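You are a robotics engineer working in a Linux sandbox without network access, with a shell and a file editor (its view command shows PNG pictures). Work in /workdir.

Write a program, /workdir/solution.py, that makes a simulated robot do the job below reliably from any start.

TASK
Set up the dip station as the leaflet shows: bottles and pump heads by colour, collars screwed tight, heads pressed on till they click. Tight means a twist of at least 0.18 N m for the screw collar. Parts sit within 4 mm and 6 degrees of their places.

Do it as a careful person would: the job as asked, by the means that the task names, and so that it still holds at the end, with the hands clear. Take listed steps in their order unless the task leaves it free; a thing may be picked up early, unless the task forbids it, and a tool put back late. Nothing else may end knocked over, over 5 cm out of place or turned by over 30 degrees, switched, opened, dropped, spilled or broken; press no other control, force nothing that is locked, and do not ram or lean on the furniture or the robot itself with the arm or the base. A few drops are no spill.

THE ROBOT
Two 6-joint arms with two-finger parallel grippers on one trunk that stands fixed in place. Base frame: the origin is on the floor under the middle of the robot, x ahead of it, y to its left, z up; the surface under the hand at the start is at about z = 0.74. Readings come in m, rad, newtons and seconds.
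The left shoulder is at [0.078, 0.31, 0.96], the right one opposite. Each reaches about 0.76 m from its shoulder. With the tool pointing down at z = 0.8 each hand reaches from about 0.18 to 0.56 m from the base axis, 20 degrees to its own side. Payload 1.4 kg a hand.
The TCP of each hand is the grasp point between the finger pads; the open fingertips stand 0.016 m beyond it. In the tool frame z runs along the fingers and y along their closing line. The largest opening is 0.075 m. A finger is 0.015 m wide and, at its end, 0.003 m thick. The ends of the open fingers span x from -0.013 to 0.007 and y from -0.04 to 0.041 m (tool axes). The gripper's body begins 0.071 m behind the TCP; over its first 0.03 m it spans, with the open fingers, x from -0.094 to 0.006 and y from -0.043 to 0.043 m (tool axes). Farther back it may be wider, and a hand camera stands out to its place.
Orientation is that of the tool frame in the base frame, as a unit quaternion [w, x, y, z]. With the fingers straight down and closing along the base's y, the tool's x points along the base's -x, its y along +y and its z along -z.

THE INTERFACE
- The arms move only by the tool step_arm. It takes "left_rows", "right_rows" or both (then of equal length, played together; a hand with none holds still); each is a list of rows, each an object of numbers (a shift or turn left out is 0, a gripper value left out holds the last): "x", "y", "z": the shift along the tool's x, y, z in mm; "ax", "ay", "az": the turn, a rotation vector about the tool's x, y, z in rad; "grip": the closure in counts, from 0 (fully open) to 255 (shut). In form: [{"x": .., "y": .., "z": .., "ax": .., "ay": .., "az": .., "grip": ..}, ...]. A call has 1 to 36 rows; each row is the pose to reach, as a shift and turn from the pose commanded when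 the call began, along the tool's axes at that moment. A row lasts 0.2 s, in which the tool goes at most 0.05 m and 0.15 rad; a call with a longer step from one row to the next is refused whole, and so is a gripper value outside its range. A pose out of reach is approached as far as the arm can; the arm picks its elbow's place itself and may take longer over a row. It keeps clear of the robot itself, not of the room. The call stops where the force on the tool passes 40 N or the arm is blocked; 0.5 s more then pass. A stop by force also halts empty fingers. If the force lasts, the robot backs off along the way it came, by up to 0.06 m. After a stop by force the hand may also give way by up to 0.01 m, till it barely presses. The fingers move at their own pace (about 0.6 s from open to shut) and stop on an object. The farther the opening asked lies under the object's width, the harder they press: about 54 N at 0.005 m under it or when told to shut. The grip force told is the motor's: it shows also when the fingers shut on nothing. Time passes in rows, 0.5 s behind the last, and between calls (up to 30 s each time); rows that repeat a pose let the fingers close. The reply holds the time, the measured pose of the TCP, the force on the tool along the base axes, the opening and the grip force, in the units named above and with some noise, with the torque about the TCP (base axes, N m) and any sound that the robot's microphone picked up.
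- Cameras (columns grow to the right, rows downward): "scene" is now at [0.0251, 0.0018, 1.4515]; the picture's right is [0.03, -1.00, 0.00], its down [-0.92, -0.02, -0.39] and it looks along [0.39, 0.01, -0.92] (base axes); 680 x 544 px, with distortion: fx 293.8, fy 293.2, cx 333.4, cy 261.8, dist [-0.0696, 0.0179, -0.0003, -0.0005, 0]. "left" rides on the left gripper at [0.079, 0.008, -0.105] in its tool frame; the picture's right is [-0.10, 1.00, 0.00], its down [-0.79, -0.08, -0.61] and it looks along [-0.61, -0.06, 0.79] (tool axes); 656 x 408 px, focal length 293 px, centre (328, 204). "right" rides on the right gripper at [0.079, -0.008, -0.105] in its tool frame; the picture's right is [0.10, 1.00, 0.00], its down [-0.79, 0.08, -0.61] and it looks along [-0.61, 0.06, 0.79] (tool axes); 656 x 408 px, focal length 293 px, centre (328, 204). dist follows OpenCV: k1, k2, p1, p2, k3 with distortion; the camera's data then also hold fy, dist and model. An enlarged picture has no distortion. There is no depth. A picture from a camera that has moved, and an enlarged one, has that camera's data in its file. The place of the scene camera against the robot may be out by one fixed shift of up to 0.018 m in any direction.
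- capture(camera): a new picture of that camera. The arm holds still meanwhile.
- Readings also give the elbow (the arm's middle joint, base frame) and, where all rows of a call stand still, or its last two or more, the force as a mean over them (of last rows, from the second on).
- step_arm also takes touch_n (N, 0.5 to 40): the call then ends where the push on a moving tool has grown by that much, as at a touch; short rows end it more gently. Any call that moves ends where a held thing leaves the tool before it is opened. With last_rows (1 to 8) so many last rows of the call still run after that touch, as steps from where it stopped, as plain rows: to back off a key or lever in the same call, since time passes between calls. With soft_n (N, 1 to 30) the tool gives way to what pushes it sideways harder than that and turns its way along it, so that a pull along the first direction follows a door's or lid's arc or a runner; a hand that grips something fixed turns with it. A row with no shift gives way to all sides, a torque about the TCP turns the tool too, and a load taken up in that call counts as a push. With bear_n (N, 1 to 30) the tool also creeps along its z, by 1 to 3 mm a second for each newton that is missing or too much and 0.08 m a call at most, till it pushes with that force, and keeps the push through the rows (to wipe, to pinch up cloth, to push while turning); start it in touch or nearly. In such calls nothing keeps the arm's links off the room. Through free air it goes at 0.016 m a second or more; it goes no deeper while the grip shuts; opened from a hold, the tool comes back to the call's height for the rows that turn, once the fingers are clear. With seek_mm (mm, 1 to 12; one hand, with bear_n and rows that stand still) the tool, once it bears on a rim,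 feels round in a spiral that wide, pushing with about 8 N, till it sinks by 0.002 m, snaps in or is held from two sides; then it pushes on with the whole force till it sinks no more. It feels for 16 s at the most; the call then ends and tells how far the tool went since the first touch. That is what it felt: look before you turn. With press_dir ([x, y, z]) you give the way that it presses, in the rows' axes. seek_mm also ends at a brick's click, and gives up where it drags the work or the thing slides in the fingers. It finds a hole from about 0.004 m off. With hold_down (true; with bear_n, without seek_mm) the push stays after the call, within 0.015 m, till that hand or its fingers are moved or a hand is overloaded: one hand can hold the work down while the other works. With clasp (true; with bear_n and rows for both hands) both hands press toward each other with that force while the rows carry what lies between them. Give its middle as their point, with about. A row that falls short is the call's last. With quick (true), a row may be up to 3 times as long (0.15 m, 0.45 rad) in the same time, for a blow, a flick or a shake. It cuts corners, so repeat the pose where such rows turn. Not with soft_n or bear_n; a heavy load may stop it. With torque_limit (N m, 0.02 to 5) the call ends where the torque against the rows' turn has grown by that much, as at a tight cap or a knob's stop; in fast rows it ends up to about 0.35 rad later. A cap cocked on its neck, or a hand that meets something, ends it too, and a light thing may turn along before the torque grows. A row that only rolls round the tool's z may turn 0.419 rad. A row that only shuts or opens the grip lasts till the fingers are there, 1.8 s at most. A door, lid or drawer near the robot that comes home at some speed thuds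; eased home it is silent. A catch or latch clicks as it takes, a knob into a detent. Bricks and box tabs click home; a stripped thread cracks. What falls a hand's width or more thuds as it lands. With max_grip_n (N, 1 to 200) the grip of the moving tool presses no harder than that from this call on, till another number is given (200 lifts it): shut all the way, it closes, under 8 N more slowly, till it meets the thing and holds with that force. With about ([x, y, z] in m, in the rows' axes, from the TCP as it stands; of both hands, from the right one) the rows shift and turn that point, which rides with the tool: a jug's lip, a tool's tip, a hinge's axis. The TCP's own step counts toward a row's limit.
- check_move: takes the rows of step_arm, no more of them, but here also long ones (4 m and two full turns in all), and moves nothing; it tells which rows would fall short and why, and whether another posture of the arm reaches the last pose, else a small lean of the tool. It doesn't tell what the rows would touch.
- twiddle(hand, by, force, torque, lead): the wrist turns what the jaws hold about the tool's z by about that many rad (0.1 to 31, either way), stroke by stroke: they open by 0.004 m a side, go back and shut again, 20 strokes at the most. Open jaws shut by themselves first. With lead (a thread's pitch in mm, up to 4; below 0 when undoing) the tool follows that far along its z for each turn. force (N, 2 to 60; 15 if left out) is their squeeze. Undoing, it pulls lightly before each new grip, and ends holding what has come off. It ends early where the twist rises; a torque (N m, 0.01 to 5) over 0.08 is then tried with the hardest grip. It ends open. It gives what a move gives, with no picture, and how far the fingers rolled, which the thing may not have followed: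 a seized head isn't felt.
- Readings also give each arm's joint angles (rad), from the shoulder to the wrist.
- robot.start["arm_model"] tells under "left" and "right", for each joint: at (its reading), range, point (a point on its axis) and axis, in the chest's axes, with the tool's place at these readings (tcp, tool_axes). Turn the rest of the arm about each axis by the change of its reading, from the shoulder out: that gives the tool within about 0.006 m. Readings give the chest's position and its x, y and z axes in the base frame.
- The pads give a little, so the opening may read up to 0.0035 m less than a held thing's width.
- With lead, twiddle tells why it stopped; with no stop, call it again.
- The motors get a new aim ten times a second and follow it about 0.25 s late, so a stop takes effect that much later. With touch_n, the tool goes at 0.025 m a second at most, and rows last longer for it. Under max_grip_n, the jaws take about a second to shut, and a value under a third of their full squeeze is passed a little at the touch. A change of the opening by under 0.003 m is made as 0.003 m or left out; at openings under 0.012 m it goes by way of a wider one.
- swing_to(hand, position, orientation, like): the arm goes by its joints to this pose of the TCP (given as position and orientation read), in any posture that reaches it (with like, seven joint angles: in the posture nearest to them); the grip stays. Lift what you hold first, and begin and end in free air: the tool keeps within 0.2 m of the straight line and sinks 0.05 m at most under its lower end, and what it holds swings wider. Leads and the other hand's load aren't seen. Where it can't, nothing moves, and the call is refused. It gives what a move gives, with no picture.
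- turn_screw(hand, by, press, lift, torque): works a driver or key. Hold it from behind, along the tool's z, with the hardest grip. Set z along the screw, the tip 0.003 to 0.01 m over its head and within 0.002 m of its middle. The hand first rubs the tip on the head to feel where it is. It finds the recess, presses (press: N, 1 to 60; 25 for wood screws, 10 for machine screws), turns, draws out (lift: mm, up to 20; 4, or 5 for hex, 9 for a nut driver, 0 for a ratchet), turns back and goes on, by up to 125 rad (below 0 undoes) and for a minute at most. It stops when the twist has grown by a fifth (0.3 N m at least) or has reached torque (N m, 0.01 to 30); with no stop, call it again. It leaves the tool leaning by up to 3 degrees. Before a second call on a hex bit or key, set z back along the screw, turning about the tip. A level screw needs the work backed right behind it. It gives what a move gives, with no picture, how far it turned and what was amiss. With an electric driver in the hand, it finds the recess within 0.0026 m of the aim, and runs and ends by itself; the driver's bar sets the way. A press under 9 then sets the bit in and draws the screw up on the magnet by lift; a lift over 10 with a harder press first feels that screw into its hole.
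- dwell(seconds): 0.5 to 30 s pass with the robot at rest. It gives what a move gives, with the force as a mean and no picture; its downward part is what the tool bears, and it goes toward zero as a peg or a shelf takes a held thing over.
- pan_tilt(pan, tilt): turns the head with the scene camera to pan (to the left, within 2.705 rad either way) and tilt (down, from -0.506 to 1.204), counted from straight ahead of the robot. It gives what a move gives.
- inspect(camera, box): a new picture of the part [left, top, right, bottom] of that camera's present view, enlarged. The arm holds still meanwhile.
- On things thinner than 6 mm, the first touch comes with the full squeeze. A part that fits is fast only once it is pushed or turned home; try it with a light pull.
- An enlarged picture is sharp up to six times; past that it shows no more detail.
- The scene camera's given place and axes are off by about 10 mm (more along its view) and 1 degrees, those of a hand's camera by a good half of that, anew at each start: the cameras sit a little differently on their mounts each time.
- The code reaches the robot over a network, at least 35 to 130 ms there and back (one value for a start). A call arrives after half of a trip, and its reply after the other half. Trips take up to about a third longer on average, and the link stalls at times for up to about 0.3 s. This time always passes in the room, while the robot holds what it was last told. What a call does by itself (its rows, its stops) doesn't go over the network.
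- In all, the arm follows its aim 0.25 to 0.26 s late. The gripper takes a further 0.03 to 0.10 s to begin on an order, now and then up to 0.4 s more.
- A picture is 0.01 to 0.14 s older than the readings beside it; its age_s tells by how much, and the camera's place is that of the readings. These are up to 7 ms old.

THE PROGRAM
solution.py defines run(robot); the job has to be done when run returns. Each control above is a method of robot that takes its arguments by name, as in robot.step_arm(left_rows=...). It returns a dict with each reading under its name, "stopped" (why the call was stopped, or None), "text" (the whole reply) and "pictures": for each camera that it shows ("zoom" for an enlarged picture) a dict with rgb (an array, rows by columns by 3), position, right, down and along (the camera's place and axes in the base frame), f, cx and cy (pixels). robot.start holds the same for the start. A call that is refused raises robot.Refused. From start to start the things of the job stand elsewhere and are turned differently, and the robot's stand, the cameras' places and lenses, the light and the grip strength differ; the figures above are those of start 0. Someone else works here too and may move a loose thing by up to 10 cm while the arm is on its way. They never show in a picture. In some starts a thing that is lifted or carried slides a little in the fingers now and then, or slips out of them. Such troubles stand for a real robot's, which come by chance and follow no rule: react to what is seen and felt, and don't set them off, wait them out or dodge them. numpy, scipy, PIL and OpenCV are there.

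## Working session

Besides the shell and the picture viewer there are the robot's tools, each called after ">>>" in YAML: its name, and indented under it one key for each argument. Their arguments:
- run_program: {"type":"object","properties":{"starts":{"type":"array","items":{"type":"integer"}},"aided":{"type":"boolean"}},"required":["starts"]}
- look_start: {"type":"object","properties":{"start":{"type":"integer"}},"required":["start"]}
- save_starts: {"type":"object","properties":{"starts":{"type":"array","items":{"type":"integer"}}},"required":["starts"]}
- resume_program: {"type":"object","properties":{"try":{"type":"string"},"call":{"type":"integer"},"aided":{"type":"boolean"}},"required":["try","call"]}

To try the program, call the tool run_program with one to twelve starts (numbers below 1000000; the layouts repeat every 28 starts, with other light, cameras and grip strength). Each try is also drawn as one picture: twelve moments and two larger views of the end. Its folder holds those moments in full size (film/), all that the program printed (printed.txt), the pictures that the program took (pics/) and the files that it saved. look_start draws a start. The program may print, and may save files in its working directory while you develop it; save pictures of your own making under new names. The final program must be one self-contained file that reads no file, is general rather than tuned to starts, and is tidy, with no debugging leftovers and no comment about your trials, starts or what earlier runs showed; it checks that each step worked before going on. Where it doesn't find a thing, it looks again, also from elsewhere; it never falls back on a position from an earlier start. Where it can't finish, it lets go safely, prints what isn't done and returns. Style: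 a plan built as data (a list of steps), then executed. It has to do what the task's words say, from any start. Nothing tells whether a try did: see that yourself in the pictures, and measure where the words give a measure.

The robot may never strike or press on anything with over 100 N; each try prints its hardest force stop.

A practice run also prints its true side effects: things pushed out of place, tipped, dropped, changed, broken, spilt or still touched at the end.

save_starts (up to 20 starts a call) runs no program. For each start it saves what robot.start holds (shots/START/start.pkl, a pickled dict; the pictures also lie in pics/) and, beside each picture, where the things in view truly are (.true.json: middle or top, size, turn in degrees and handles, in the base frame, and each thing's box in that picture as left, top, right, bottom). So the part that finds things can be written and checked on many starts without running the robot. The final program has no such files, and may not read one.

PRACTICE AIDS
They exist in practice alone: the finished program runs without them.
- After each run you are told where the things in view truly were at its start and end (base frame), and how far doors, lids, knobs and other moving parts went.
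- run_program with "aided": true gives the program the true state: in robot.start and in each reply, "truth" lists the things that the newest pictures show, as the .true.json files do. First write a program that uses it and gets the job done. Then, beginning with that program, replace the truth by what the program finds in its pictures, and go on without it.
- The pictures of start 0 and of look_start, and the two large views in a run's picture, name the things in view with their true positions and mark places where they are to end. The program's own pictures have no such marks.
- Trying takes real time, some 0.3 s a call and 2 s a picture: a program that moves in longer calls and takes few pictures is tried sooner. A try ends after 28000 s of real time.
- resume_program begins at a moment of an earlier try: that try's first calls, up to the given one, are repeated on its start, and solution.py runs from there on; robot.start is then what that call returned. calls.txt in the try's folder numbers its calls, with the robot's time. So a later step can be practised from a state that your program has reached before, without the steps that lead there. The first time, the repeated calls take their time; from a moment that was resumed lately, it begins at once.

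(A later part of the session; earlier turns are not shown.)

```bash
cd /workdir && cat src/h_job.py
```

```text
# ---------------------------------------------------------------- the job

TRIES = 7

Step = namedtuple('Step', 'text action arguments')


class Job:
    def __init__(self, robot):
        self.scene = Scene(robot)
        self.planner = Planner(self.scene)
        self.hands, self.order = self.scene.hands, None

    # ------------------------------------------------------------ moving and looking

    def other(self, hand):
        return self.hands[hand is self.hands[0]]

    def travel(self, hand, goal, opening=None):
        reply = hand.follow(self.planner.route(hand, goal, 0.018 if hand.held else 0.03), opening)
        if reply['stopped']:
            raise Trouble(f"the {hand.side} hand was stopped on its way: {reply['stopped']}")

    def park(self, hand, point=None):
        """Takes a hand aside, from where it looks at a point if one is given."""
        goal = view_pose(hand, PARK) if point is None else watch_pose(hand, point)
        if norm(difference(hand.pose, goal) * [1, 1, 1, *[0 if point is None else .3] * 3]) > 0.03:
            self.travel(hand, goal, FULL_OPENING)
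            self.scene.look(hand)

    def go_to_look(self, hand, goal):
        try:
            self.park(self.other(hand))
            self.travel(hand, goal, FULL_OPENING)
        except Trouble as trouble:
            print(trouble)
            say('TROUBLE on the way to look', trouble)

    def survey(self):
        """Looks over the table till every part has shown in two pictures and the pockets' labels are clear."""
        scene = self.scene
        clear = lambda: scene.labels() and all(thing.trust == SURE for thing in scene.things)
        for views in (VIEWS, MORE_VIEWS):
            for hand in self.hands:
                for view in views:
                    if views is VIEWS or not clear():
                        self.go_to_look(hand, view_pose(hand, view))
                        scene.take_stock(hand)
        if not scene.labels() or not scene.rack.trust:
            raise Trouble("the pockets' labels or the rack don't show")
        self.order, scene.surveyed = scene.labels(), True
        scene.station.solids = station_solids(self.order)

    def track_down(self, thing):
        """Finds a thing however it lies, by close looks from two sides: where it was, where its paint shows, and all over."""
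        scene, traces, tried, thing.trust = self.scene, [], [], LOST
        spot = np.r_[np.clip(thing.points.mean(0)[:2], (0.3, -0.45), (FAR, 0.45)), TABLE + 0.025]
        everywhere = sorted((np.array([x, y, spot[2]]) for x in (0.3, 0.5, 0.66) for y in (-0.4, -0.14, 0.14, 0.4)),
                            key=lambda place: norm(place - spot))
        while spot is not None and len(tried) < 16:
            say('TRACK', thing.name, spot / MM)
            close, tried = [], tried + [spot]
            for hand, goal in self.planner.vantages(spot):
                self.go_to_look(hand, goal)
                traces.append(scene.trace(hand))
                close.append(scene.trace(hand, spot))
            spots = scene.spots(traces + close, thing)
            if scene.recognise(close, thing, spots):
                return
            spot = next((spot for spot in spots + everywhere if norm(spot - tried).min() > 0.03), None)

    def search(self, thing):
        """Makes sure of a thing's place, and looks for whatever else is lost, as it may be in the way."""
        scene = self.scene
        for other in [thing, *scene.things, thing]:
            if other.trust < (SURE if other is thing else SEEN) and other.vain_searches < (4 if other is thing else 1):
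                self.track_down(other)
                other.vain_searches += not other.trust
        if not thing.trust:
            raise Trouble(f"the {thing.name} can't be found")

    def watch(self, hand, thing, *beside):
        """Looks at a thing with the hand at work and, enlarged, with the other one."""
        pictures = self.scene.look(hand, thing) + self.scene.look(self.other(hand), thing, thing.points.mean(0))
        return self.scene.confirm(pictures, thing, thing.in_grip(5, 5) if thing.parent else thing.doubt(4, 4, 3, 4), *beside)

    # ------------------------------------------------------------ taking and putting down

    def grip(self, thing, hand, grasp, width):
        scene = self.scene
        self.travel(hand, backed_off(thing.world @ grasp), FULL_OPENING)
        pictures, planned = scene.look(hand, focus=thing), thing.world
        if paint_match(pictures[0], scene.known(), thing)[2] > 0.25 and not scene.confirm(pictures, thing, thing.on_table(6, 6)):
            scene.find_again(pictures[0], thing)
        if thing.trust < SURE or norm(thing.position - planned[:3, 3]) > 15 * MM:
            raise Trouble(f"the {thing.name} isn't where it was")
        hand.move(backed_off(thing.world @ grasp, 24 * MM), 0.01, opening=width + 14 * MM)
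        hand.settle(backed_off(thing.world @ grasp, 24 * MM), 1.5 * MM, 2)
        for force in (8, 10):
            if not hand.move(thing.world @ grasp, 0.005, touch_n=force)['stopped']:
                break
        if norm(hand.pose[:3, 3] - (thing.world @ grasp)[:3, 3]) > 9 * MM:
            thing.trust = SEEN
            raise Trouble(f'the fingers met something at the {thing.name}')
        scene.confirm(scene.look(hand, focus=thing), thing, thing.on_table(2, 2))
        hand.settle(thing.world @ grasp, 1.3 * MM, 3)
        hand.still(2, 0.)
        say('  gripped', hand.opening / MM, difference(hand.pose, thing.world @ grasp) / U, hand.force)
        if abs(hand.opening - width) > 5 * MM:
            thing.trust = SEEN
            raise Trouble(f'the fingers missed the {thing.name}')
        scene.pick_up(hand, thing, grasp)

    def take(self, thing, hand, grasp, width):
        self.grip(thing, hand, grasp, width)
        pinch, gripped = apply(grasp, thing.kind.point), thing.local
        hand.move(raised(hand.pose, self.planner.way_out(thing)), 0.008)
        self.scene.look(self.other(hand), focus=thing)
        self.scene.confirm(self.scene.look(hand, focus=thing), thing, thing.in_grip(4, 5))
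        if norm(apply(thing.local, pinch) - apply(gripped, pinch)) > min(4 * MM + thing.kind.height / 4, 12 * MM):
            raise Trouble(f'the {thing.name} slid in the fingers')

    def line_up(self, hand, goal, *beside):
        """Brings the held thing to a pose, which goal() gives by what is known, till the cameras agree."""
        thing, sightings = hand.held, 0
        for _ in range(4):
            seen = self.watch(hand, thing, *beside)
            miss, sightings = difference(thing.world, goal()), sightings + seen
            say('  line up', miss / U)
            if seen and norm(miss * [1, 1, .25, .04, .04, .06]) < 1.4 * MM:
                return
            hand.settle(goal() @ inverse(thing.local), 1.1 * MM, 5)
        if not sightings:
            raise Trouble(f"the {thing.name} doesn't show in the fingers as it was taken")

    def lower(self, hand, rest, *forces, step=0.003):
        """Moves the held thing down onto a pose till it is pushed back; if that is short of it, again with the next force."""
        for force in forces:
            hand.move(raised(rest, -3 * MM) @ inverse(hand.held.local), step, touch_n=force)
            say('  lowered', difference(hand.held.world, rest) / U, hand.force)
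            if hand.held.position[2] < rest[2, 3] + 1.5 * MM:
                break

    def let_go(self, hand, rest, doubt):
        """Opens and backs off. The thing is taken to come to rest as high and as level as the given pose."""
        thing, hand.held = hand.held, None
        spin = yaw_of(thing.world[:3, :3] @ rest[:3, :3].T)
        thing.local = pose(np.r_[thing.position[:2], rest[2, 3]], turn(UP * spin) @ rest[:3, :3])
        thing.parent, thing.trust = None, SEEN
        self.scene.place(thing, thing.local, thing.doubt(*doubt))
        hand.still(2, hand.opening + 8.5 * MM)
        hand.move(backed_off(hand.pose), 0.01)
        hand.still(1, FULL_OPENING)

    def put_down(self, hand, place):
        thing = hand.held
        self.watch(hand, thing)
        hand.settle(raised(place.pose, place.lift) @ inverse(thing.local), 2 * MM, 2)
        self.lower(hand, place.pose, 3, 5)
        on_table = apply(place.pose, thing.skin)[:, 2].min() < TABLE + 12 * MM
        rest = thing.toppled(place.pose) if on_table else place.pose
        self.let_go(hand, rest, (1.5, 0.2, 0.1, 1.5))
        if norm(difference(rest, place.pose)[3:]) > 12 * DEG or not self.watch(hand, thing):
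            thing.trust = LOST

    def holes(self, pump):
        """The free holes in which a pump can hang."""
        scene = self.scene
        holes = [raised(bottle.world, (NECK_TOP - FLANGE) * MM) for bottle in scene.bottles.values()] + scene.slots()
        return [Place(hole, (FLANGE + 8) * MM) for hole in holes
                if all(norm(hole[:3, 3] - other.position) > 0.02 for other in scene.known(pump) if other in scene.pumps)]

    def relays(self, thing):
        """Places where a thing may be put down to be taken anew, in groups from the handiest on."""
        scene, known = self.scene, self.scene.known(thing)
        groups = [self.holes(thing)] if thing in scene.pumps else []
        lying = [side for side in thing.kind.sides if abs(side[2]) < 1 and tilt_of(thing.world) > 30 * DEG]
        for sides, x, pitch in (([-UP], 0.44, 0.06), ([-UP], 0.36, 0.06), (lying, 0.4, 0.12)):
            spots = [upright((x, y, TABLE), yaw * DEG) @ thing.resting(side) for y in np.arange(-0.24, 0.25, pitch)
                     for side in sides for yaw in range(0, 360 if sides is lying else thing.kind.period, 45)]
            if sides is lying or thing not in scene.pumps:
                groups.append([Place(spot, 20 * MM) for spot in spots if gaps(known, apply(spot, thing.skin)).min() > 20 * MM])
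        return groups

    def free(self, thing):
        """Takes a thing that lies badly, or else a loose one beside it, to an open place, turning it toward upright."""
        scene = self.scene
        beside = [other for other in scene.known(thing) if other.loose and gaps([other], thing.points).min() < 0.05]
        for other in [thing] + sorted(beside, key=lambda other: gaps([other], thing.points).min()):
            grasp = self.planner.rescue(other, self.rest_tilt(other))
            if grasp:
                say('RESCUE', other.name, grasp.hand.side, 'w %.0f' % (grasp.width / MM), 'tool z', np.round((other.world @ grasp.pose)[:3, 2], 2).tolist(), 'slant %.2f' % (other.world @ grasp.pose)[2, 1], apply(grasp.pose, TIP) / MM)
                self.park(self.other(grasp.hand), other.position)
                other.haunts = [other.world]
                self.take(other, *grasp)
                return self.put_away(grasp.hand)
        thing.trust = SEEN
        raise Trouble(f'no grasp takes the {thing.name}')

    def rest_tilt(self, thing):
        """How a thing is best put on the table: pumps can't stand."""
        return 90 * DEG * (thing in self.scene.pumps)

    def fetch(self, thing, goal):
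        """Gets a thing into a hand over its goal, regrasping on the way as needed. Returns the hand and the final pose."""
        for _ in range(8):
            self.search(thing)
            ready = tilt_of(thing.world) < 10 * DEG or thing.loose and thing.kind.height > 50 * MM
            hop = ready and self.planner.hop(thing, goal, self.relays(thing))
            if not hop:
                self.free(thing)
                continue
            grasp, place, last = hop
            hand, thing.haunts = grasp.hand, [p for p in (thing.world, place.pose) if apply(p, thing.skin)[:, 2].min() > TABLE + 3 * MM]
            say('HOP', thing.name, hand.side, 'lean %.0f' % (tilt_of(grasp.pose @ np.diag([1, -1, -1, 1])) / DEG), last, place.pose[:3, 3] / MM, 'tilt %.0f>%.0f' % (tilt_of(thing.world) / DEG, tilt_of(place.pose) / DEG))
            self.park(self.other(hand), raised(place.pose, place.lift)[:3, 3])
            self.take(thing, *grasp)
            self.travel(hand, raised(place.pose, place.lift) @ inverse(thing.local))
            self.scene.belief.loosen(thing, thing.in_grip(1, 1))
            if last:
                return hand, place.pose
            self.put_down(hand, place)
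        raise Trouble(f"the {thing.name} can't be brought to its place")

    def put_away(self, hand):
        """Gets rid of what a hand holds: lets go of it where it is fast, else puts it down on the handiest free place."""
        thing = hand.held
        if thing.seated:
            return self.let_go(hand, thing.world, (2, 2, 2, 3))
        self.watch(hand, thing)
        hand.move(raised(hand.pose, self.planner.way_out(thing)), 0.008)
        place = self.planner.release(hand, self.rest_tilt(thing))
        say('RELEASE', thing.name, place.pose[:3, 3] / MM, 'tilt %.0f lean %.0f' % (tilt_of(place.pose) / DEG, 180 - tilt_of(place.pose @ inverse(thing.local)) / DEG))
        self.park(self.other(hand), place.pose[:3, 3])
        self.travel(hand, raised(place.pose, place.lift) @ inverse(thing.local))
        self.put_down(hand, place)

    def recover(self):
        """Empties both hands and takes them clear of the work."""
        for hand in sorted(self.hands, key=lambda hand: hand.pose[2, 3]):
            for tries_left in (2, 1, 0):
                try:
                    hand.still(2)
                    if hand.held and tries_left:
                        self.put_away(hand)
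                    elif hand.held:
                        self.lower(hand, hand.held.toppled(hand.held.world), 4)
                        self.let_go(hand, hand.held.world, (5, 5, 5, 5))
                    elif hand.opening < FULL_OPENING - 5 * MM:
                        hand.still(2, hand.opening + 10 * MM)
                        hand.move(backed_off(hand.pose, 30 * MM), 0.01)
                        hand.still(1, FULL_OPENING)
                    break
                except Trouble as trouble:
                    print(trouble)
                    say('TROUBLE in recovery', trouble)

    # ------------------------------------------------------------ the steps

    def insert(self, thing, base, seat, depth):
        """Puts a thing into a seat of this depth, given in the axes of its base."""
        self.search(thing)
        if not thing.sits(base.world @ seat):
            hand, goal = self.fetch(thing, Place(base.world @ seat, depth + 18 * MM))
            seat = inverse(base.world) @ goal
            for _ in range(5):
                self.line_up(hand, lambda: raised(base.world @ seat, depth + 5 * MM), base)
                self.lower(hand, base.world @ seat, 5, 7)
                miss = difference(thing.world, base.world @ seat)
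                if max(2 * MM, depth - 8 * MM) < miss[2] < depth + 3 * MM and norm(miss[:2]) < 4 * MM:
                    hand.still(3, bear_n=8, seek_mm=4)
                    self.lower(hand, base.world @ seat, 6)
                self.watch(hand, thing, base)
                if thing.sits(base.world @ seat):
                    break
                say('  not in', difference(thing.world, base.world @ seat) / U)
                hand.move(raised(hand.pose, (base.world @ seat)[2, 3] + depth + 8 * MM - thing.position[2]), 0.005)
            else:
                raise Trouble(f"the {thing.name} doesn't go in")
            self.let_go(hand, base.world @ seat, (1.5, 1.5, 1.5, 1.5))
            seen = self.watch(hand, thing, base)
            say('SEATED', thing.name, difference(thing.world, base.world @ seat) / U)
            if not seen or not thing.sits(base.world @ seat):
                raise Trouble(f"the {thing.name} doesn't show in its seat")
        thing.seated = True

    def put_pan(self):
        self.insert(self.scene.pan, self.scene.station, pose(np.array([RECESS_X, 0, PLATE_TOP]) * MM), (RECESS_TOP - PLATE_TOP) * MM)
        self.scene.pan.solids = OPEN_PAN

    def put_bottle(self, pocket):
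        self.insert(self.scene.bottles[self.order[pocket]], self.scene.station,
                    pose(np.array([0, POCKET_Y[pocket], PLATE_TOP]) * MM), (POCKET_TOP - PLATE_TOP) * MM)

    def put_pump(self, pocket):
        pumps, bottle = self.scene.pumps, self.scene.bottles[self.order[pocket]]
        for k, pump in enumerate(pumps):
            if pump.trust and pump.sits(raised(bottle.world, (NECK_TOP - FLANGE) * MM)):
                pumps[k], pumps[pocket] = pumps[pocket], pump
        self.insert(pumps[pocket], bottle, pose(UP * (NECK_TOP - FLANGE) * MM), FLANGE * MM)

    def parts(self, pocket):
        scene, colour = self.scene, self.order[pocket]
        return scene.bottles[colour], scene.pumps[pocket], scene.collars[pocket], scene.heads[colour]

    def hang_collar(self, pocket):
        """Threads a collar over its pump and leaves it on the bottle's neck."""
        bottle, pump, collar, _ = self.parts(pocket)
        over = lambda height, axes: pose(apply(pump.world, UP * height * MM), axes)
        hung = lambda slack: norm(collar.position - apply(bottle.world, UP * THREAD_START * MM)) < slack * MM
        self.search(collar)
        if not hung(9):
            rise = pump.position[2] - bottle.position[2] + (STEM_TOP + 14 - THREAD_START) * MM
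            hand, goal = self.fetch(collar, Place(raised(bottle.world, THREAD_START * MM), rise))
            threaded = lambda: collar.position[2] < apply(pump.world, UP * (BARREL_TOP - 5) * MM)[2]
            for attempt in range(4):
                self.line_up(hand, lambda: over(BARREL_TOP - 12 if threaded() else STEM_TOP + 4, goal[:3, :3]), pump, bottle)
                self.lower(hand, over(THREAD_START - NECK_TOP + FLANGE, goal[:3, :3]), 3, 4)
                if hung(4) or threaded() and attempt:
                    break
            else:
                raise Trouble("a collar doesn't go over its pump")
            self.let_go(hand, goal, (2, 4, 2, 0))
            if not self.watch(hand, collar, pump, bottle) or not hung(9):
                raise Trouble("a collar doesn't show on its bottle")
        collar.seated = True
        say('HUNG', difference(collar.world, bottle.world) / U)

    def twist_home(self, hand, centre):
        """Turns what is gripped in small steps till it resists well, and takes the twist off again.
        Returns how far it went before it was firm, or None if it didn't get firm."""
        start, firm = hand.pose, []
        turned = lambda: -yaw_of(hand.pose @ inverse(start))
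        for _ in range(20):
            stopped = hand.follow([swung(start, centre, -turned() - 0.04)], rest=2)['stopped']
            firm += [turned()] * bool(hand.torque[2] > FIRM_TWIST)
            if stopped or hand.torque[2] > TWIST or len(firm) > 5:
                break
        went = firm[0] if hand.torque[2] > FIRM_TWIST else None
        say('    twist', np.array(firm) / DEG, np.round(hand.torque, 2).tolist(), hand.force)
        for _ in range(5):
            hand.follow([swung(start, centre, 0.007 - turned())], rest=2)
            if hand.torque[2] < 0.1:
                break
        return went

    def put_collar(self, pocket):
        """Runs a collar down in long strokes, then tightens it from a centred grip till a new grip finds it still tight."""
        scene, (bottle, pump, collar, _) = self.scene, self.parts(pocket)
        if not collar.seated:
            self.hang_collar(pocket)
        hand, lean, first, last = self.planner.arc(collar)
        last, width = max(last, first - 100 * DEG), collar.kind.width
        say('ARC', hand.side, lean / DEG, first / DEG, last / DEG)
        self.park(self.other(hand), collar.position)
        grasp = lambda heading: pose(collar.position) @ grasp_of(collar.kind, heading, lean)
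        self.travel(hand, backed_off(grasp(first)), width + 14 * MM)
        self.watch(hand, collar, pump, bottle)
        hand.move(grasp(first), 0.006, touch_n=8)
        heading, down, twists = first, False, []
        for _ in range(26):
            hand.follow([grasp(h) for h in np.linspace(heading, first, int(abs(first - heading) / 0.12) + 2)[1:]])
            scene.confirm(scene.look(hand, collar), collar, collar.doubt(1, 3, 1, 0), pump, bottle)
            hand.settle(grasp(first), 1.1 * MM if down else 1.8 * MM, 4)
            hand.still(2, 0.)
            if abs(hand.opening - width) > 5 * MM:
                raise Trouble('the fingers missed a collar')
            start = hand.pose
            if down:
                twists.append(self.twist_home(hand, collar.position))
                down = twists[-1] is not None
                say('    before release', dev_collar(self, hand, collar))
            else:
                twists = []
                down = bool(hand.follow([swung(start, collar.position, -angle, -angle * LEAD)
                                         for angle in np.arange(0.08, first - last, 0.08)], torque_limit=0.3)['stopped'])
            stroke = -yaw_of(hand.pose @ inverse(start))
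            heading, height = first - stroke, max(collar.position[2] - stroke * LEAD, bottle.position[2] + THREAD_END * MM)
            say('  stroke %.0f' % (stroke / DEG), np.round(hand.torque, 2).tolist(), hand.force, difference(collar.world, bottle.world)[:3] / MM)
            scene.place(collar, pose(np.r_[apply(bottle.world, UP * THREAD_END * MM)[:2], height]), collar.doubt(.5, .7, .5, 0))
            hand.still(2, width + 10 * MM)
            if down: say('    after release', dev_collar(self, hand, collar))
            if down and len(twists) > 1 and twists[-1] < 5 * DEG:
                break
        else:
            raise Trouble("a collar doesn't get tight")
        hand.move(backed_off(hand.pose), 0.01, opening=width + 14 * MM)
        scene.belief.loosen(collar, collar.doubt(1, 2, 1, 0))
        seen = self.watch(hand, collar, pump, bottle)
        say('TIGHT', difference(collar.world, bottle.world) / U, dev_collar(self, hand, collar))
        if seen and not collar.sits(raised(bottle.world, THREAD_END * MM)):
            raise Trouble("a collar is stiff but isn't down on its bottle")

    def snap_on(self, hand):
        """Presses the held thing down ever harder till it clicks, and eases off again. Returns whether it clicked."""
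        eased, resting = hand.aim, hand.force[2]
        for _ in range(9):
            reply = hand.press(4, 2)
            clicked = 'snap' in reply['text'] or 'click' in reply['text']
            say('  press', hand.force)
            if clicked or reply['stopped'] or max(hand.force[2] - resting, norm(hand.force) - 2) > 31:
                break
        if not reply['stopped']:
            hand.play([*np.linspace(hand.aim, eased + 0.06 * (hand.aim - eased), 5)[1:]])
        self.scene.belief.loosen(hand.frame, 3 * hand.SLACK)
        return clicked

    def put_head(self, pocket):
        """Presses a head onto its pump's stem and turns its spout over the pan. It is aimed a little short, since the soft
        wrist lets it slide outward at the touch."""
        scene, (bottle, pump, _, head) = self.scene, self.parts(pocket)
        over = lambda height: pose(apply(pump.world, UP * (STEM_TOP + height) * MM), scene.station.world[:3, :3])
        if head.seated:
            self.search(head)
            hop = self.planner.hop(head, Place(over(-SOCKET), 0), [])
            if not hop:
                raise Trouble(f'no grasp turns the {head.name}')
            hand = hop[0].hand
            self.park(self.other(hand), head.position)
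            self.grip(head, *hop[0])
            head.seated = True
        else:
            hand, _ = self.fetch(head, Place(over(-2), 17 * MM))
        short = -1.3 * MM * unit(hand.pose[:3, 2] * [1, 1, 0])
        for _ in range(8):
            if head.seated:
                break
            self.line_up(hand, lambda: shifted(over(4), short), pump, bottle)
            for force in (3, 4, 6):
                self.lower(hand, shifted(over(-SOCKET), short), force, step=0.002)
                self.watch(hand, head, pump, bottle)
                miss = difference(head.world, over(0))
                say('ON', miss / U)
                if miss[2] < -0.8 * MM or norm(miss[:2]) > 2 * MM:
                    break
            if miss[2] < -0.8 * MM and norm(miss[:2]) < 3 * MM:
                head.seated = self.snap_on(hand)
                self.watch(hand, head, pump, bottle)
                head.seated |= head.position[2] < over(1.5 - SOCKET)[2, 3]
            if not head.seated:
                hand.move(raised(hand.pose, over(5)[2, 3] - head.position[2]), 0.003)
        if not head.seated:
            raise Trouble(f"the {head.name} doesn't click on")
        askew = difference(head.world, over(0))[5]
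        if abs(askew) > 2 * DEG:
            hand.move(swung(hand.pose, head.position, -askew), 0.005)
        self.let_go(hand, over(-SOCKET), (2, 2, 1.5, 3))
        seen = self.watch(hand, head, pump, bottle)
        say('HEAD', difference(head.world, over(0)) / U)
        if not seen or not head.sits(over(-SOCKET)):
            head.seated = not seen or head.position[2] < over(3 - SOCKET)[2, 3]
            raise Trouble(f"the {head.name} doesn't show straight on its pump")

    def finish(self):
        for hand in self.hands:
            self.park(hand)

    def plan(self):
        """The stages in the leaflet's order. The steps of one stage may be done in any order."""
        each = lambda text, action, pockets: [Step(text.format(('left', 'middle', 'right')[k]), action, (k,)) for k in pockets]
        return [[Step(f'check the {hand.side} camera', self.scene.calibrate_camera, (hand,)) for hand in self.hands],
                [Step('find the parts', self.survey, ())],
                [Step('put the drip pan into its recess', self.put_pan, ())],
                each('put the {} bottle into its pocket', self.put_bottle, (1, 0, 2)),
                each('put a pump into the {} bottle', self.put_pump, (0, 1, 2)),
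                each('screw a collar onto the {} bottle', self.put_collar, (0, 1, 2)),
                each('press the head onto the {} pump', self.put_head, (1, 0, 2)),
                [Step('take the hands clear', self.finish, ())]]

    def attempt(self, step):
        try:
            step.action(*step.arguments)
            return True
        except (Trouble, ValueError) as trouble:
            print(f'{step.text}: {trouble}')
            self.recover()
            return False

    def execute(self, plan):
        """Works through the stages; a step that fails comes up again after the others of its stage. Returns those not done."""
        left = [step for stage in plan for step in stage]
        for stage in plan:
            for step in stage * TRIES:
                if step in left and self.attempt(step):
                    left.remove(step)
            if any(step in left for step in stage):
                self.attempt(plan[-1][-1])
                break
        return left


def run(robot):
    job = Job(robot)
    for step in job.execute(job.plan()):
        print('not done:', step.text)
```

```bash
cd /workdir && cat src/f_scene.py src/g_plan.py
```

```text
# ---------------------------------------------------------------- the scene

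TABLE, FAR = 0.74, 0.7
SHAPE_ERROR = spread(0.15, 0.1)

Sighting = namedtuple('Sighting', 'change certainty share count weakest match ground shown present missing')


class Thing(Frame):
    """A part: trust tells how well its place is known, haunts where it may sit other than on the table."""

    def __init__(self, kind, solids, colour=None):
        super().__init__(f'{colour} {kind}' if colour else kind, solids)
        self.kind, self.colour, self.trust, self.seated, self.haunts = KINDS[kind], colour, LOST, False, []
        self.skin, self.pinches, self.vain_searches = skin(solids, 9 * MM), PINCHES.get(kind), 0

    @property
    def points(self):
        return apply(self.world, self.skin)

    @property
    def loose(self):
        """Whether it lies on the table, free to be moved."""
        return len(self.kind.headings) > 0 and not self.seated and not self.parent and self.points[:, 2].min() < TABLE + 3 * MM

    def doubt(self, shift, rise, tilt, spin):
        """A spread in mm and degrees; a round thing's turn about its own axis can't be seen, and is left alone."""
        root, axis = spread((shift, shift, rise), (tilt, tilt, spin)), self.world[:3, 2]
        if self.kind.period < 30:
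            root[3:] -= np.outer(axis, axis) @ root[3:]
        root[:3] += np.cross(root[3:].T, axis * [1, 1, 0] * -self.skin[:, 2].max() / 2).T
        return root

    def on_table(self, shift, spin):
        return self.doubt(shift, 0.1, 0.03, spin) if tilt_of(self.world) < DEG else self.doubt(shift, 0.7, 1.5, spin)

    def in_grip(self, shift, swing):
        """A spread in tool axes: between the pads a thing may slide, swing about their line and, if round, spin."""
        lever = self.local[:3, 3] - self.kind.point
        spin = self.local[:3, 2] * (self.kind.period == 360) * 3 * swing * DEG
        root = np.c_[spread((shift, .3, shift), (.4, swing, .4)), np.r_[0, 0, 0, spin]]
        root[:3] += np.cross(root[3:].T, lever).T
        return root

    def resting(self, side):
        """Its pose on a level top at the origin, with this side down."""
        axes = Rotation.align_vectors([-UP], [unit(np.array(side, float))])[0].as_matrix()
        corners = np.vstack([solid.points for solid in self.solids]) @ axes.T
        return pose(np.r_[-axes[:2, 2] * self.skin[:, 2].max() / 2, -corners[:, 2].min()], axes)

    def toppled(self, place):
        """Where it comes to rest on the table when it is let go in this pose."""
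        spins = [upright((0, 0, 0), yaw * DEG) for yaw in range(0, 360, self.kind.period)]
        rests = [rest @ spin for rest in map(self.resting, [-UP, *self.kind.sides]) for spin in spins]
        rest = max(rests, key=lambda rest: round(rest[2, :3] @ place[2, :3], 6))
        rest = upright((0, 0, TABLE), yaw_of(place[:3, :3] @ rest[:3, :3].T)) @ rest
        return shifted(rest, (apply(place, self.skin) - apply(rest, self.skin)).mean(0) * [1, 1, 0])

    def rests(self, fallen=False):
        """The ways it may stand on the table, or lie if it may have fallen, as finely turned as its length asks."""
        if not len(self.kind.headings):
            return [upright((0, 0, 0), yaw * DEG) for yaw in range(-20, 21, 5)]
        rests = []
        for side in [-UP, *self.kind.sides * fallen]:
            rest, period = self.resting(side), self.kind.period if abs(side[2]) == 1 else 360
            step = max(10 * MM / norm(apply(rest, self.skin)[:, :2]).max() / DEG, 5)
            rests += [upright((0, 0, 0), yaw * DEG) @ rest for yaw in np.linspace(0, period, int(period / step) + 1, endpoint=False)]
        return rests

    def sits(self, seat):
        """Whether it is believed to be home in a seat."""
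        miss = difference(self.world @ pose(UP * self.kind.height), seat @ pose(UP * self.kind.height))
        askew = abs(wrap(yaw_of(inverse(seat) @ self.world), self.kind.period * DEG)) * (self.kind.period > 30)
        return norm(miss[:2]) < 3.5 * MM and abs(miss[2]) < 2.5 * MM and max(tilt_of(self.world), askew) < 4 * DEG


class Scene:
    """What is known of the things and the arms, and how pictures add to it."""

    def __init__(self, robot):
        self.belief, self.hands = Belief(), []
        self.hands += [Hand(robot, side, self.belief, self.hands) for side in ('left', 'right')]
        self.table = Frame('table', [box((200, 1000 * FAR), (-500, 500), (-20, 0), 'table', mute=True),
                                     box((-500, 1500), (-1000, 1000), (-200, -.1), 'any', mute=True)], pose(UP * TABLE))
        self.station, self.rack = Thing('station', station_solids(['any'] * 3)), Thing('rack', RACK)
        self.pan = Thing('pan', PAN)
        self.bottles = {colour: Thing('bottle', bottle_solids(colour), colour) for colour in COLOURS}
        self.heads = {colour: Thing('head', head_solids(colour), colour) for colour in COLOURS}
        self.pumps, self.collars = [Thing('pump', PUMP) for _ in range(3)], [Thing('collar', COLLAR) for _ in range(3)]
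        self.things = [self.station, self.rack, *self.bottles.values(), self.pan, *self.collars, *self.heads.values(),
                       *self.pumps]
        self.label_votes, self.surveyed = np.zeros((3, 3)), False

    def known(self, *but):
        return [thing for thing in self.things if thing.trust and thing not in but]

    def place(self, thing, place, doubt):
        """Sets what is believed of a thing's place anew."""
        thing.parent, thing.local, thing.trust = None, place, max(thing.trust, SEEN)
        self.belief.loosen(thing, doubt, keep=0)

    def pick_up(self, hand, thing, grasp):
        """Takes a thing as held in a grasp: the pads have centred it, and squared it to their faces."""
        thing.hand_to(hand.frame)
        hand.held, thing.seated = thing, False
        middle = thing.local @ grasp @ pose(thing.kind.point)
        middle = nudged(middle, np.r_[0, -middle[1, 3], 0, np.cross(middle[:3, 1], [0, 1, 0])])
        thing.local = middle @ inverse(grasp @ pose(thing.kind.point))
        self.belief.loosen(thing, thing.in_grip(2, 1), keep=0)
        self.belief.loosen(hand.frame, 2 * hand.SLACK)

    def calibrate_camera(self, hand):
        """Finds how the camera sits on the gripper, and its tint, from the fingers at three openings."""
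        pictures = []
        for opening in (25 * MM, 50 * MM, FULL_OPENING):
            hand.still(3, opening)
            pictures.append(hand.picture())
        seen = pictures[-1]
        inner = cv2.erode(seen.covered(seen.gripper[1:]), np.ones((41, 41))) > 0
        hand.tint[:] = (np.median(shade(seen.rgb[inner]), 0) - UP * FINGER_BRIGHTNESS) * [1, 1, .5]
        fingers = [finger for picture in pictures for finger in picture.gripper[1:]]
        fit = Fit(pictures, [], fingers, [hand.camera], spread(7, .45))
        if fit.support()[0] < 0.4:
            fit.undo()
            raise Trouble(f"the {hand.side} camera doesn't show its fingers as expected")

    def sight(self, pictures, wanted, chief=None):
        """What the pictures tell, by the wanted things' edges, of all that is believed. Changes nothing."""
        cameras = [picture.frame.parent for picture in pictures]
        hands = [hand for hand in self.hands if hand.frame in cameras or hand.held in wanted]
        rows = np.vstack([self.belief.rows(hand.dependence()) for hand in hands] + [
            self.belief.rows({thing: np.kron(np.eye(2), thing.parent.world[:3, :3] if thing.parent else np.eye(3))})
            for thing in wanted[::-1]])
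        shared = rows @ self.belief.covariance
        root = np.linalg.cholesky(shared @ rows.T + np.kron(np.eye(len(rows) // 6), SHAPE_ERROR ** 2))
        frames = [self.table] + self.known() + [part for hand in self.hands if hand.frame not in cameras
                                                for part in (hand.frame, *hand.fingers)]
        fit = Fit(pictures, frames, wanted, [hand.frame for hand in hands] + wanted[::-1], root)
        colours = max(paint_match(picture, frames, wanted[0]) for picture in pictures)
        fit.undo()
        gain = np.linalg.solve(root, shared).T
        shares = {thing: fit.support(thing)[0] for thing in wanted if list(fit.owner).count(thing) > 15}
        return Sighting(gain @ fit.state, gain @ (np.eye(len(root)) - fit.covariance) @ gain.T, *fit.support(chief),
                        fit.weakest(), *colours, [t for t in shares if shares[t] > 0.55], [t for t in shares if shares[t] < 0.35])

    def accept(self, sighting):
        self.belief.covariance -= sighting.certainty
        for thing in self.known():
            thing.local = nudged(thing.local, sighting.change[self.belief.blocks[thing]])
        for hand in self.hands:
            hand.correct(sighting.change)

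    def look(self, hand, focus=None, zoom=None):
        """Takes a picture, enlarged round a point if one is given, and sharpens by it all but the focus."""
        pictures = [hand.picture(zoom)]
        landmarks = [thing for thing in self.known(focus) if any(p.shows(apply(thing.world, thing.skin)) for p in pictures)]
        if landmarks:
            sighting = self.sight(pictures, landmarks)
            if sighting.share > 0.45 and sighting.count > 50:
                self.accept(sighting)
                for thing in sighting.present:
                    thing.trust = SURE
                for thing in sighting.missing:
                    if (thing.loose or thing is self.rack and not self.surveyed) and zoom is None:
                        self.find_again(pictures[0], thing)
        return pictures

    def confirm(self, pictures, thing, wider, *beside):
        """True if a thing shows about where it is believed to be, or within a wider spread; its place is then sharpened.
        What is held is also looked for lower down, as it may have slid."""
        believed, covariance = thing.local, self.belief.covariance.copy()
        trials = [(0.12, believed, covariance, self.sight(pictures, [thing, *beside], thing))]
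        self.belief.covariance = covariance.copy()
        self.belief.loosen(thing, wider)
        above = thing.points[:, 2].max() - apply(thing.parent.world, thing.kind.point)[2] if thing.parent else 0
        for slide in np.arange(0, np.clip(above, 0.001, 0.04), 0.008):
            if slide and max(trial[3].share * trial[3].match for trial in trials) > 0.5:
                break
            thing.local = shifted(believed, -slide * (thing.parent.world[2, :3] if thing.parent else UP))
            trials.append((0, thing.local, self.belief.covariance, self.sight(pictures, [thing, *beside], thing)))
        _, thing.local, self.belief.covariance, sighting = max(trials, key=lambda t: t[0] + t[3].share + t[3].weakest + t[3].match)
        good = sighting.share > 0.45 and sighting.count >= 12 and sighting.match > 0.6
        if good:
            self.accept(sighting)
            thing.trust = SURE
        else:
            thing.local, self.belief.covariance = believed, covariance
        return good

    def find_again(self, picture, thing):
        """Searches round the place of a thing that doesn't show there. Not found, it keeps that place with less trust."""
        before, trust = thing.world, thing.trust
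        if tilt_of(before) > 5 * DEG or not self.find(picture, thing, before[:2, 3], (0.12, 0.12)):
            thing.local = before
            self.place(thing, before, thing.on_table(1.5, 1.5))
            thing.trust = trust - 1

    def find(self, picture, thing, centre=(0.47, 0), span=(0.24, 0.54)):
        """Searches a picture for a thing that stands on the table. Far out, the leaflet could pass for a colourless one."""
        thing.trust, before, trials = LOST, thing.local, []
        for place in scan(picture, thing.solids, thing.rests(), self.known(), np.r_[centre, TABLE], span):
            thing.local = place
            doubt = thing.on_table(9, 8)
            self.place(thing, place, doubt)
            sighting = self.sight([picture], [thing])
            there = apply(nudged(place, sighting.change[self.belief.blocks[thing]]), thing.skin)
            share, ground, shown = (0.7, 0.8, 0.8) if thing is self.pan else (0.55, 0.5, 0.55)
            good = sighting.share > share and sighting.weakest > 0.35 and sighting.count >= 15 and sighting.match > 0.7 and \
                sighting.ground > ground and sighting.shown > shown and gaps(self.known(thing), there).min() > -3 * MM and \
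                (thing.colour is not None or there[:, 0].max() < FAR)
            trials.append((good * sighting.share * sighting.match * np.sqrt(sighting.shown), place, doubt, sighting))
        merit, place, doubt, sighting = max(trials, key=lambda trial: trial[0], default=(0,) * 4)
        if merit:
            self.place(thing, place, doubt)
            self.accept(sighting)
        else:
            thing.local, thing.trust = before, LOST
        return bool(merit)

    def trace(self, hand, zoom=None):
        picture, = self.look(hand, zoom=zoom)
        return Trace(picture, [self.table] + self.known())

    def spots(self, traces, thing):
        """Where, on the table or on other things, the traces agree best on a lost thing's paint."""
        cell, spots = 6 * MM, []
        grid = np.moveaxis(np.mgrid[0.2:FAR + 0.03:cell, -0.55:0.55:cell, TABLE + cell / 2:TABLE + 0.19:cell], 0, -1)
        gap = gaps([self.table] + self.known(), grid.reshape(-1, 3), 0.03).reshape(grid.shape[:3])
        votes = sum(trace.evidence(grid, thing.solids[0].paint) for trace in traces)
        votes = gaussian_filter(np.maximum(votes, -1) * (gap > 0) * (gap < 0.03), 1)
        votes[(grid[..., 0] > FAR - 0.02) & (thing.colour is None)] = 0
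        while votes.max() > 0.4 and len(spots) < 4:
            spots.append(grid.reshape(-1, 3)[votes.argmax()])
            votes[norm(grid - spots[-1]) < 0.05] = 0
        return spots

    def in_pan(self, thing):
        """The poses in which a thing may lie in the pan."""
        places = [shifted(rest, np.array([0, y, 4]) * MM) for rest in thing.rests(True) for y in range(-90, 91, 20)]
        return [self.pan.world @ place for place in places if np.all(np.abs(apply(place, thing.skin))[:, :2] < (26 * MM, 115 * MM))]

    def identify(self, traces, thing, places):
        """Fits a thing to close pictures from each of these poses on, and takes the best if it is good."""
        pictures, frames, before, trials = [trace.picture for trace in traces], [self.table] + self.known(), thing.local, []
        points, normals, paints = surface(thing.solids)
        for place in places:
            thing.local = place
            root = block_diag(*[spread(.5, .08)] * len(pictures), thing.doubt(4, 3, 7, 7) + SHAPE_ERROR)
            fit = Fit(pictures, frames + [thing], [thing], [picture.frame for picture in pictures] + [thing], root)
            (share, count), there = fit.support(), apply(thing.world, points)
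            if share > 0.5 and count > 50 and fit.weakest() > 0.3 and gaps(frames, there).min() < 5 * MM and \
< truncated lines 254-324 >
...8), (0.34, 0.25, 0.24, -45, 0))
MORE_VIEWS = ((0.28, 0.22, 0.22, 0, -5), (0.42, 0.40, 0.25, -35, 10), (0.42, 0.10, 0.24, 30, 25), (0.36, 0.06, 0.25, -10, 10),
              (0.30, 0.42, 0.24, 10, 0), (0.48, 0.30, 0.27, 0, 35))

Place = namedtuple('Place', 'pose lift')
Grasp = namedtuple('Grasp', 'hand pose width')


def view_pose(hand, view):
    x, y, z, heading, lean = view
    return pose((x, y * hand.sign, TABLE + z), tool_axes(heading * hand.sign * DEG, lean * DEG))


def watch_pose(hand, point):
    """The parking pose, with the fingers raised so far that a point shows below their tips."""
    sight = point - view_pose(hand, PARK)[:3, 3]
    return view_pose(hand, (*PARK[:4], min(np.arctan2(norm(sight[:2]) + 0.13, -sight[2]) / DEG - 19, 62)))


def swung(p, centre, angle, rise=0.):
    """A pose turned about the upright through a centre."""
    return upright(centre + UP * rise, angle) @ pose(-centre) @ p


def grasp_of(kind, heading, lean):
    """The tool's pose in the axes of the thing that it holds."""
    return pose(UP * (kind.height if abs(lean) < 105 * DEG else kind.low), tool_axes(heading, lean)) @ pose(-kind.point)


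def finger_points(opening):
    return np.vstack([(FINGER_SKIN + [0, opening / 2, 0]) * [1, side, 1] for side in (1, -1)])


def carried_by(poses, points):
    return points @ poses[:, :3, :3].transpose(0, 2, 1) + poses[:, None, :3, 3]


def backed_off(poses, distance=BACK_OFF):
    return poses @ pose(-UP * distance)


def raised(poses, height):
    return pose(UP * height) @ poses


class Planner:
    """Chooses grasps and ways that are in reach and clear of what is known."""

    def __init__(self, scene):
        self.scene = scene
        x, y, z = scene.hands[0].linkage.base / MM
        self.trunk = Frame('trunk', [box((-200, x + 90), (-y - 130, y + 130), (0, z - 55), 'any'),
                                     box((-100, 40), (-50, 50), (0, 1600), 'any')])

    def balls(self, hand, poses, angles):
        """Centres and radii of balls that cover the gripper's body, its camera and the forearm."""
        joints = hand.linkage.reach(angles + hand.calibration[:6])[1] + hand.calibration[10:13]
        gripper = np.vstack([BODY, np.r_[apply(hand.camera.local, -UP * 9 * MM), 17 * MM]])
        forearm = [joints[:, 1] + share * (joints[:, 2] - joints[:, 1]) for share in (.5, .75, 1)] + [joints[:, 3]]
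        centres = np.concatenate([carried_by(poses, gripper[:, :3]), np.stack(forearm, 1)], 1)
        return centres, np.r_[gripper[:, 3], [42 * MM] * 4]

    def clearance(self, hand, poses, opening, thing=None, carried=False, parked=False):
        """For each pose the room to the joints' limits, and the gaps at the fingers and at all else that moves."""
        scene, angles = self.scene, hand.postures(poses)
        room, fingers, body = hand.linkage.room(angles), np.zeros(len(poses)), np.zeros(len(poses))
        reached = room > 0
        if not reached.any():
            return room, fingers, body
        poses, obstacles = poses[reached], [scene.table, self.trunk] + scene.known(thing, hand.held)
        points = carried_by(poses, np.vstack([finger_points(opening)] + ([apply(thing.local, thing.skin)] if carried else [])))
        fingers[reached] = gaps(obstacles, points.reshape(-1, 3)).reshape(len(poses), -1).min(1)
        centres, radii = self.balls(hand, poses, angles[reached])
        gap = gaps(obstacles, centres.reshape(-1, 3)).reshape(len(poses), -1) - radii
        other = next(h for h in scene.hands if h is not hand)
        other_pose = view_pose(other, PARK) if parked else other.pose
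        other_centres, other_radii = self.balls(other, other_pose[None], other.postures([other_pose]))
        apart = norm(centres[:, :, None] - other_centres) - radii[:, None] - other_radii
        body[reached] = np.minimum(gap.min(1), apart.min((1, 2)) - 15 * MM)
        return room, fingers, body

    def fitting(self, thing, grasps, width):
        """How well the gripper keeps clear of a thing's other parts in each grasp, from 0 to 1."""
        model = [Frame('', thing.solids)]
        pads = gaps(model, carried_by(grasps, PAD_SKIN * [1, width / 2 + 6 * MM, 1]).reshape(-1, 3), 0.01)
        body = gaps(model, carried_by(grasps, BODY[:, :3]).reshape(-1, 3)).reshape(len(grasps), -1) - BODY[:, 3]
        return np.clip(np.minimum(pads.reshape(len(grasps), -1).min(1) / (2.6 * MM), body.min(1) / (4 * MM)), 0, 1)

    def ease(self, hand, thing, place, grasps, width, ease, slant=0.3):
        """How easy each of these grasps is for the thing at a place, at most as given; 0 where it can't be had."""
        poses = place.pose @ grasps
        ease = ease * (np.abs(poses[:, 2, 1]) < slant) * (poses[:, 2, 2] < -0.1)
        for stage, extra in ((poses, 10), (raised(poses, place.lift), 0), (backed_off(poses), 14), (backed_off(poses, 20 * MM), 14)):
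            live = ease > 0
            if live.any():
                room, fingers, body = self.clearance(hand, stage[live], width + extra * MM, thing, parked=True)
                ease[live] = np.min([ease[live], (room - 0.04) / 0.3, (body - 2 * MM) / (12 * MM), fingers / (1.2 * MM)], 0)
        angles = hand.postures(poses)
        return np.maximum(ease, 0) * (1 - 0.15 * np.abs(angles[:, 4]) - 0.05 * np.abs(angles[:, 5]) - 0.05 * np.abs(angles[:, 3] - 0.5))

    def hop(self, thing, goal, relays):
        """The first grasp and place on the easiest way to a goal, by way of relay places where one grasp won't do,
        and whether that place is the goal. None if there is no way."""
        kind, hands = thing.kind, self.scene.hands
        grasps = np.array([grasp_of(kind, heading * DEG, lean) for lean in LEANS for heading in kind.headings])
        places, eases, free = [], [], self.fitting(thing, grasps, kind.width)
        for more in ([Place(thing.world, self.way_out(thing)), goal], *relays):
            places += more
            for place in more:
                forward = ((place.pose @ grasps)[:, 2, 0] < 0.1) | (tilt_of(place.pose) > 30 * DEG)
                eases.append([self.ease(hand, thing, place, grasps, kind.width, free * forward) for hand in hands])
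            table = np.array(eases).reshape(len(places), len(hands), len(LEANS), 360 // kind.period, -1)
            best = table.max(3).reshape(len(places), -1)
            cost = 1 + 0.6 / np.maximum([np.minimum(row, best).max(1) for row in best], 1e-9)
            to_goal = np.where(np.arange(len(places)) == 1, 0, np.inf)
            for _ in range(3):
                to_goal = np.minimum(to_goal, (cost + to_goal).min(1))
            first = 1 + np.argmin((cost[0] + to_goal)[1:])
            total = cost[0, first] + to_goal[first]
            if total < (3.4 if len(places) == 2 else 6.5) or not best[0].any():
                break
        if total > 1e3:
            return None
        side, lean, heading = np.unravel_index(np.minimum(best[0], best[first]).argmax(), table[0, :, :, 0].shape)
        here, there = (kind.headings[table[k, side, lean, :, heading].argmax() * table.shape[4] + heading] for k in (0, first))
        place = Place(places[first].pose @ upright((0, 0, 0), (there - here) * DEG), places[first].lift)
        return Grasp(hands[side], grasp_of(kind, here * DEG, LEANS[lean]), kind.width), place, first == 1

    def rescue(self, thing, tilt):
        """Of all grasps that can take a thing from where it lies, one in which it can be put down nearest to a tilt; or None."""
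        place, leans = Place(thing.world, self.way_out(thing)), np.array([tool_axes(0, lean * DEG)[2] for lean in range(-34, 49, 2)])
        choices = [(-np.inf, None)]
        for middle, width, headings, reaches in thing.pinches:
            ways = [tool_axes(heading * DEG, lean) for heading in ((0, 180) if headings is None else headings) for lean in LEANS]
            ways = [pose(np.array(middle) * MM, turn([(headings is None) * np.pi / 2, 0, 0]) @ axes) for axes in ways]
            for reach in reaches:
                grasps = np.array(ways) @ pose(np.array([3, 0, reach - 16]) * MM)
                miss = np.abs(np.arccos(np.clip(grasps[:, 2, :3] @ leans.T, -1, 1)) - tilt).min(1) / DEG
                slant = np.abs((thing.world @ grasps)[:, 2, 1])
                free = self.fitting(thing, grasps, width * MM) * (0.6 if reach == reaches[0] else 0.45) * (1 - slant / 2)
                for hand in self.scene.hands:
                    ease = self.ease(hand, thing, place, grasps, width * MM, free, 0.6)
                    merit = np.where(ease > 0.02, ease - miss / 200 - np.digitize(miss, (22, 120)) - 2 * (ease < 0.1), -np.inf)
                    choices.append((merit.max(), Grasp(hand, grasps[merit.argmax()], width * MM)))
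        return max(choices, key=lambda choice: choice[0])[1]

    def release(self, hand, tilt):
        """The handiest free place on the table for what a hand holds, as near to this tilt as the gripper's room allows."""
        thing = hand.held
        points = np.vstack([apply(thing.local, thing.skin), finger_points(hand.opening + 14 * MM) + UP * 2 * MM])
        spots = [(x, y, TABLE) for x in (0.34, 0.42, 0.5) for y in np.arange(-0.42, 0.43, 0.06)] + [(*hand.pose[:2, 3], TABLE)]
        leans = [pose(axes=tool_axes(0, lean * DEG)) for lean in range(-40, 71, 2)]
        for leaning in sorted(leans, key=lambda leaning: abs(tilt_of(leaning @ thing.local) - tilt)):
            leaning = raised(leaning, -apply(leaning, points)[:, 2].min())
            if (apply(leaning, np.r_[BODY[:, :3], [hand.camera.local[:3, 3]]])[:, 2] - np.r_[BODY[:, 3], 20 * MM]).min() < 6 * MM:
                continue
            poses = np.array([upright(spot, heading * DEG) @ leaning for spot in spots for heading in range(-90, 91, 30)])
            free = gaps(self.scene.known(thing), carried_by(poses, points[::3]).reshape(-1, 3)).reshape(len(poses), -1).min(1)
            ease = self.ease(hand, thing, Place(np.eye(4), 20 * MM), poses, hand.opening, np.clip(free / 0.04 - 0.3, 0, 1))
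            if ease.max() > 0.15:
                best = np.argmax((ease > 0) * (2 + ease - 2 * norm(poses[:, :3, 3] - hand.pose[:3, 3])))
                return Place(poses[best] @ thing.local, 20 * MM)
        raise Trouble(f'there is no place to put the {thing.name} down')

    def arc(self, thing):
        """The hand, lean and two headings between which a round thing can be turned farthest where it sits."""
        headings, arcs = np.arange(-90, 91, 5) * DEG, []
        for hand in self.scene.hands:
            for lean in np.array([50, 60, 70]) * DEG:
                poses = pose(thing.position) @ np.array([grasp_of(thing.kind, heading, lean) for heading in headings])
                room, fingers, body = self.clearance(hand, poses, thing.kind.width + 10 * MM, thing, parked=True)
                ends = np.flatnonzero(np.diff(np.r_[0, (room > 0.1) & (fingers > 1.5 * MM) & (body > 12 * MM), 0]))
                arcs += [(min(b - a, 19) - 3 * lean, hand, lean, headings[b - 1], headings[a]) for a, b in ends.reshape(-1, 2)]
        if not arcs:
            raise Trouble(f'there is no room to turn the {thing.name}')
        return max(arcs, key=lambda arc: arc[0])[1:]

    def vantages(self, spot):
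        """Two hands and their poses, well apart, from which a spot shows best."""
        points, rated = spot + np.array([(x, y, z) for x in (-20, 20) for y in (-20, 20) for z in (0, 15)]) * MM, []
        for hand in self.scene.hands:
            size, focal, _ = hand.lens
            for tool in [view_pose(hand, view) for view in VIEWS + MORE_VIEWS] + [watch_pose(hand, spot)]:
                camera = tool @ hand.camera.local
                local, sight = apply(inverse(camera), points), points - camera[:3, 3]
                gripper = [Frame('', finger.solids, tool @ pose([0, side * FULL_OPENING / 2, 0]))
                           for finger, side in zip(hand.fingers, (1, -1))]
                shows = np.all(np.abs(local[:, :2]) * focal < local[:, 2:] * (size / 2 - 15), 1) & \
                    (cast(self.scene.known() + gripper, camera[:3, 3], unit(sight))[0] > norm(sight) - 5 * MM)
                rated.append((shows.mean() ** 2 * (0.5 - unit(sight[0])[2]) / (0.4 + norm(sight[0])), unit(sight[0]), hand, tool))
        first = max(rated, key=lambda view: view[0])
        second = max(rated, key=lambda view: view[0] * min(norm(view[1] - first[1]), 0.6) ** 2)
        return first[2:], second[2:]

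    def way_out(self, thing):
        """How far a thing has to be lifted to be clear of what it sits in."""
        lifts, points = np.arange(5, 130, 5) * MM, thing.points
        gap = gaps(self.scene.known(thing), (points + UP * lifts[:, None, None]).reshape(-1, 3)).reshape(len(lifts), -1).min(1)
        return lifts[gap < 1.5 * MM].max(initial=15 * MM) + 15 * MM

    def route(self, hand, goal, step):
        """The shortest clear way of a few: straight, or over what lies between."""
        start, routes = hand.pose, [[goal]]
        for rise in np.arange(0, 0.22, 0.03):
            top = max(start[2, 3], goal[2, 3]) + rise
            for inward in (0, 0.06, 0.13):
                ends = [shifted(p, UP * (top - p[2, 3]) + inward * unit((hand.linkage.base - p[:3, 3]) * [1, 1, 0]))
                        for p in (start, goal)]
                lifted, over = (raised(p, min(top - p[2, 3], 0.06)) for p in (start, goal))
                routes += [[ends[0], goal], [ends[1], goal], [*ends, goal], [lifted, *ends, over, goal]]
        routes.sort(key=lambda route: norm(np.diff([p[:3, 3] for p in [start] + route], axis=0)).sum())
        best = -np.inf, None
        for route in routes:
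            for long_way in (False, True):
                legs = list(zip([start] + route, route))
                path = np.concatenate([between(a, b, 12 * MM, long_way and norm(difference(a, b)[3:]) > 1) for a, b in legs])
                angles = hand.postures(path)
                if hand.linkage.room(angles)[len(path) // 8:].min() <= 0.02 or \
                        np.abs(np.diff([hand.angles, *angles], axis=0)).max() > 0.5:
                    continue
                _, fingers, body = self.clearance(hand, path, hand.opening, hand.held, hand.held is not None)
                gap = np.minimum(fingers, body)
                from_ends = [gap[k] - 4 * MM + 0.2 * norm(path[:, :3, 3] - path[k, :3, 3]) for k in (0, -1)]
                spare = np.min(gap - np.minimum(16 * MM, np.min(from_ends, 0)))
                if spare > best[0]:
                    best = spare, np.concatenate([between(a, b, step, long_way and norm(difference(a, b)[3:]) > 1)
                                                  for a, b in legs]), gap.min()
                if spare >= 0:
                    return best[1]
                break
        if best[1] is None or best[0] < -10 * MM:
            raise Trouble(f'no clear way for the {hand.side} hand')
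        return best[1]
```

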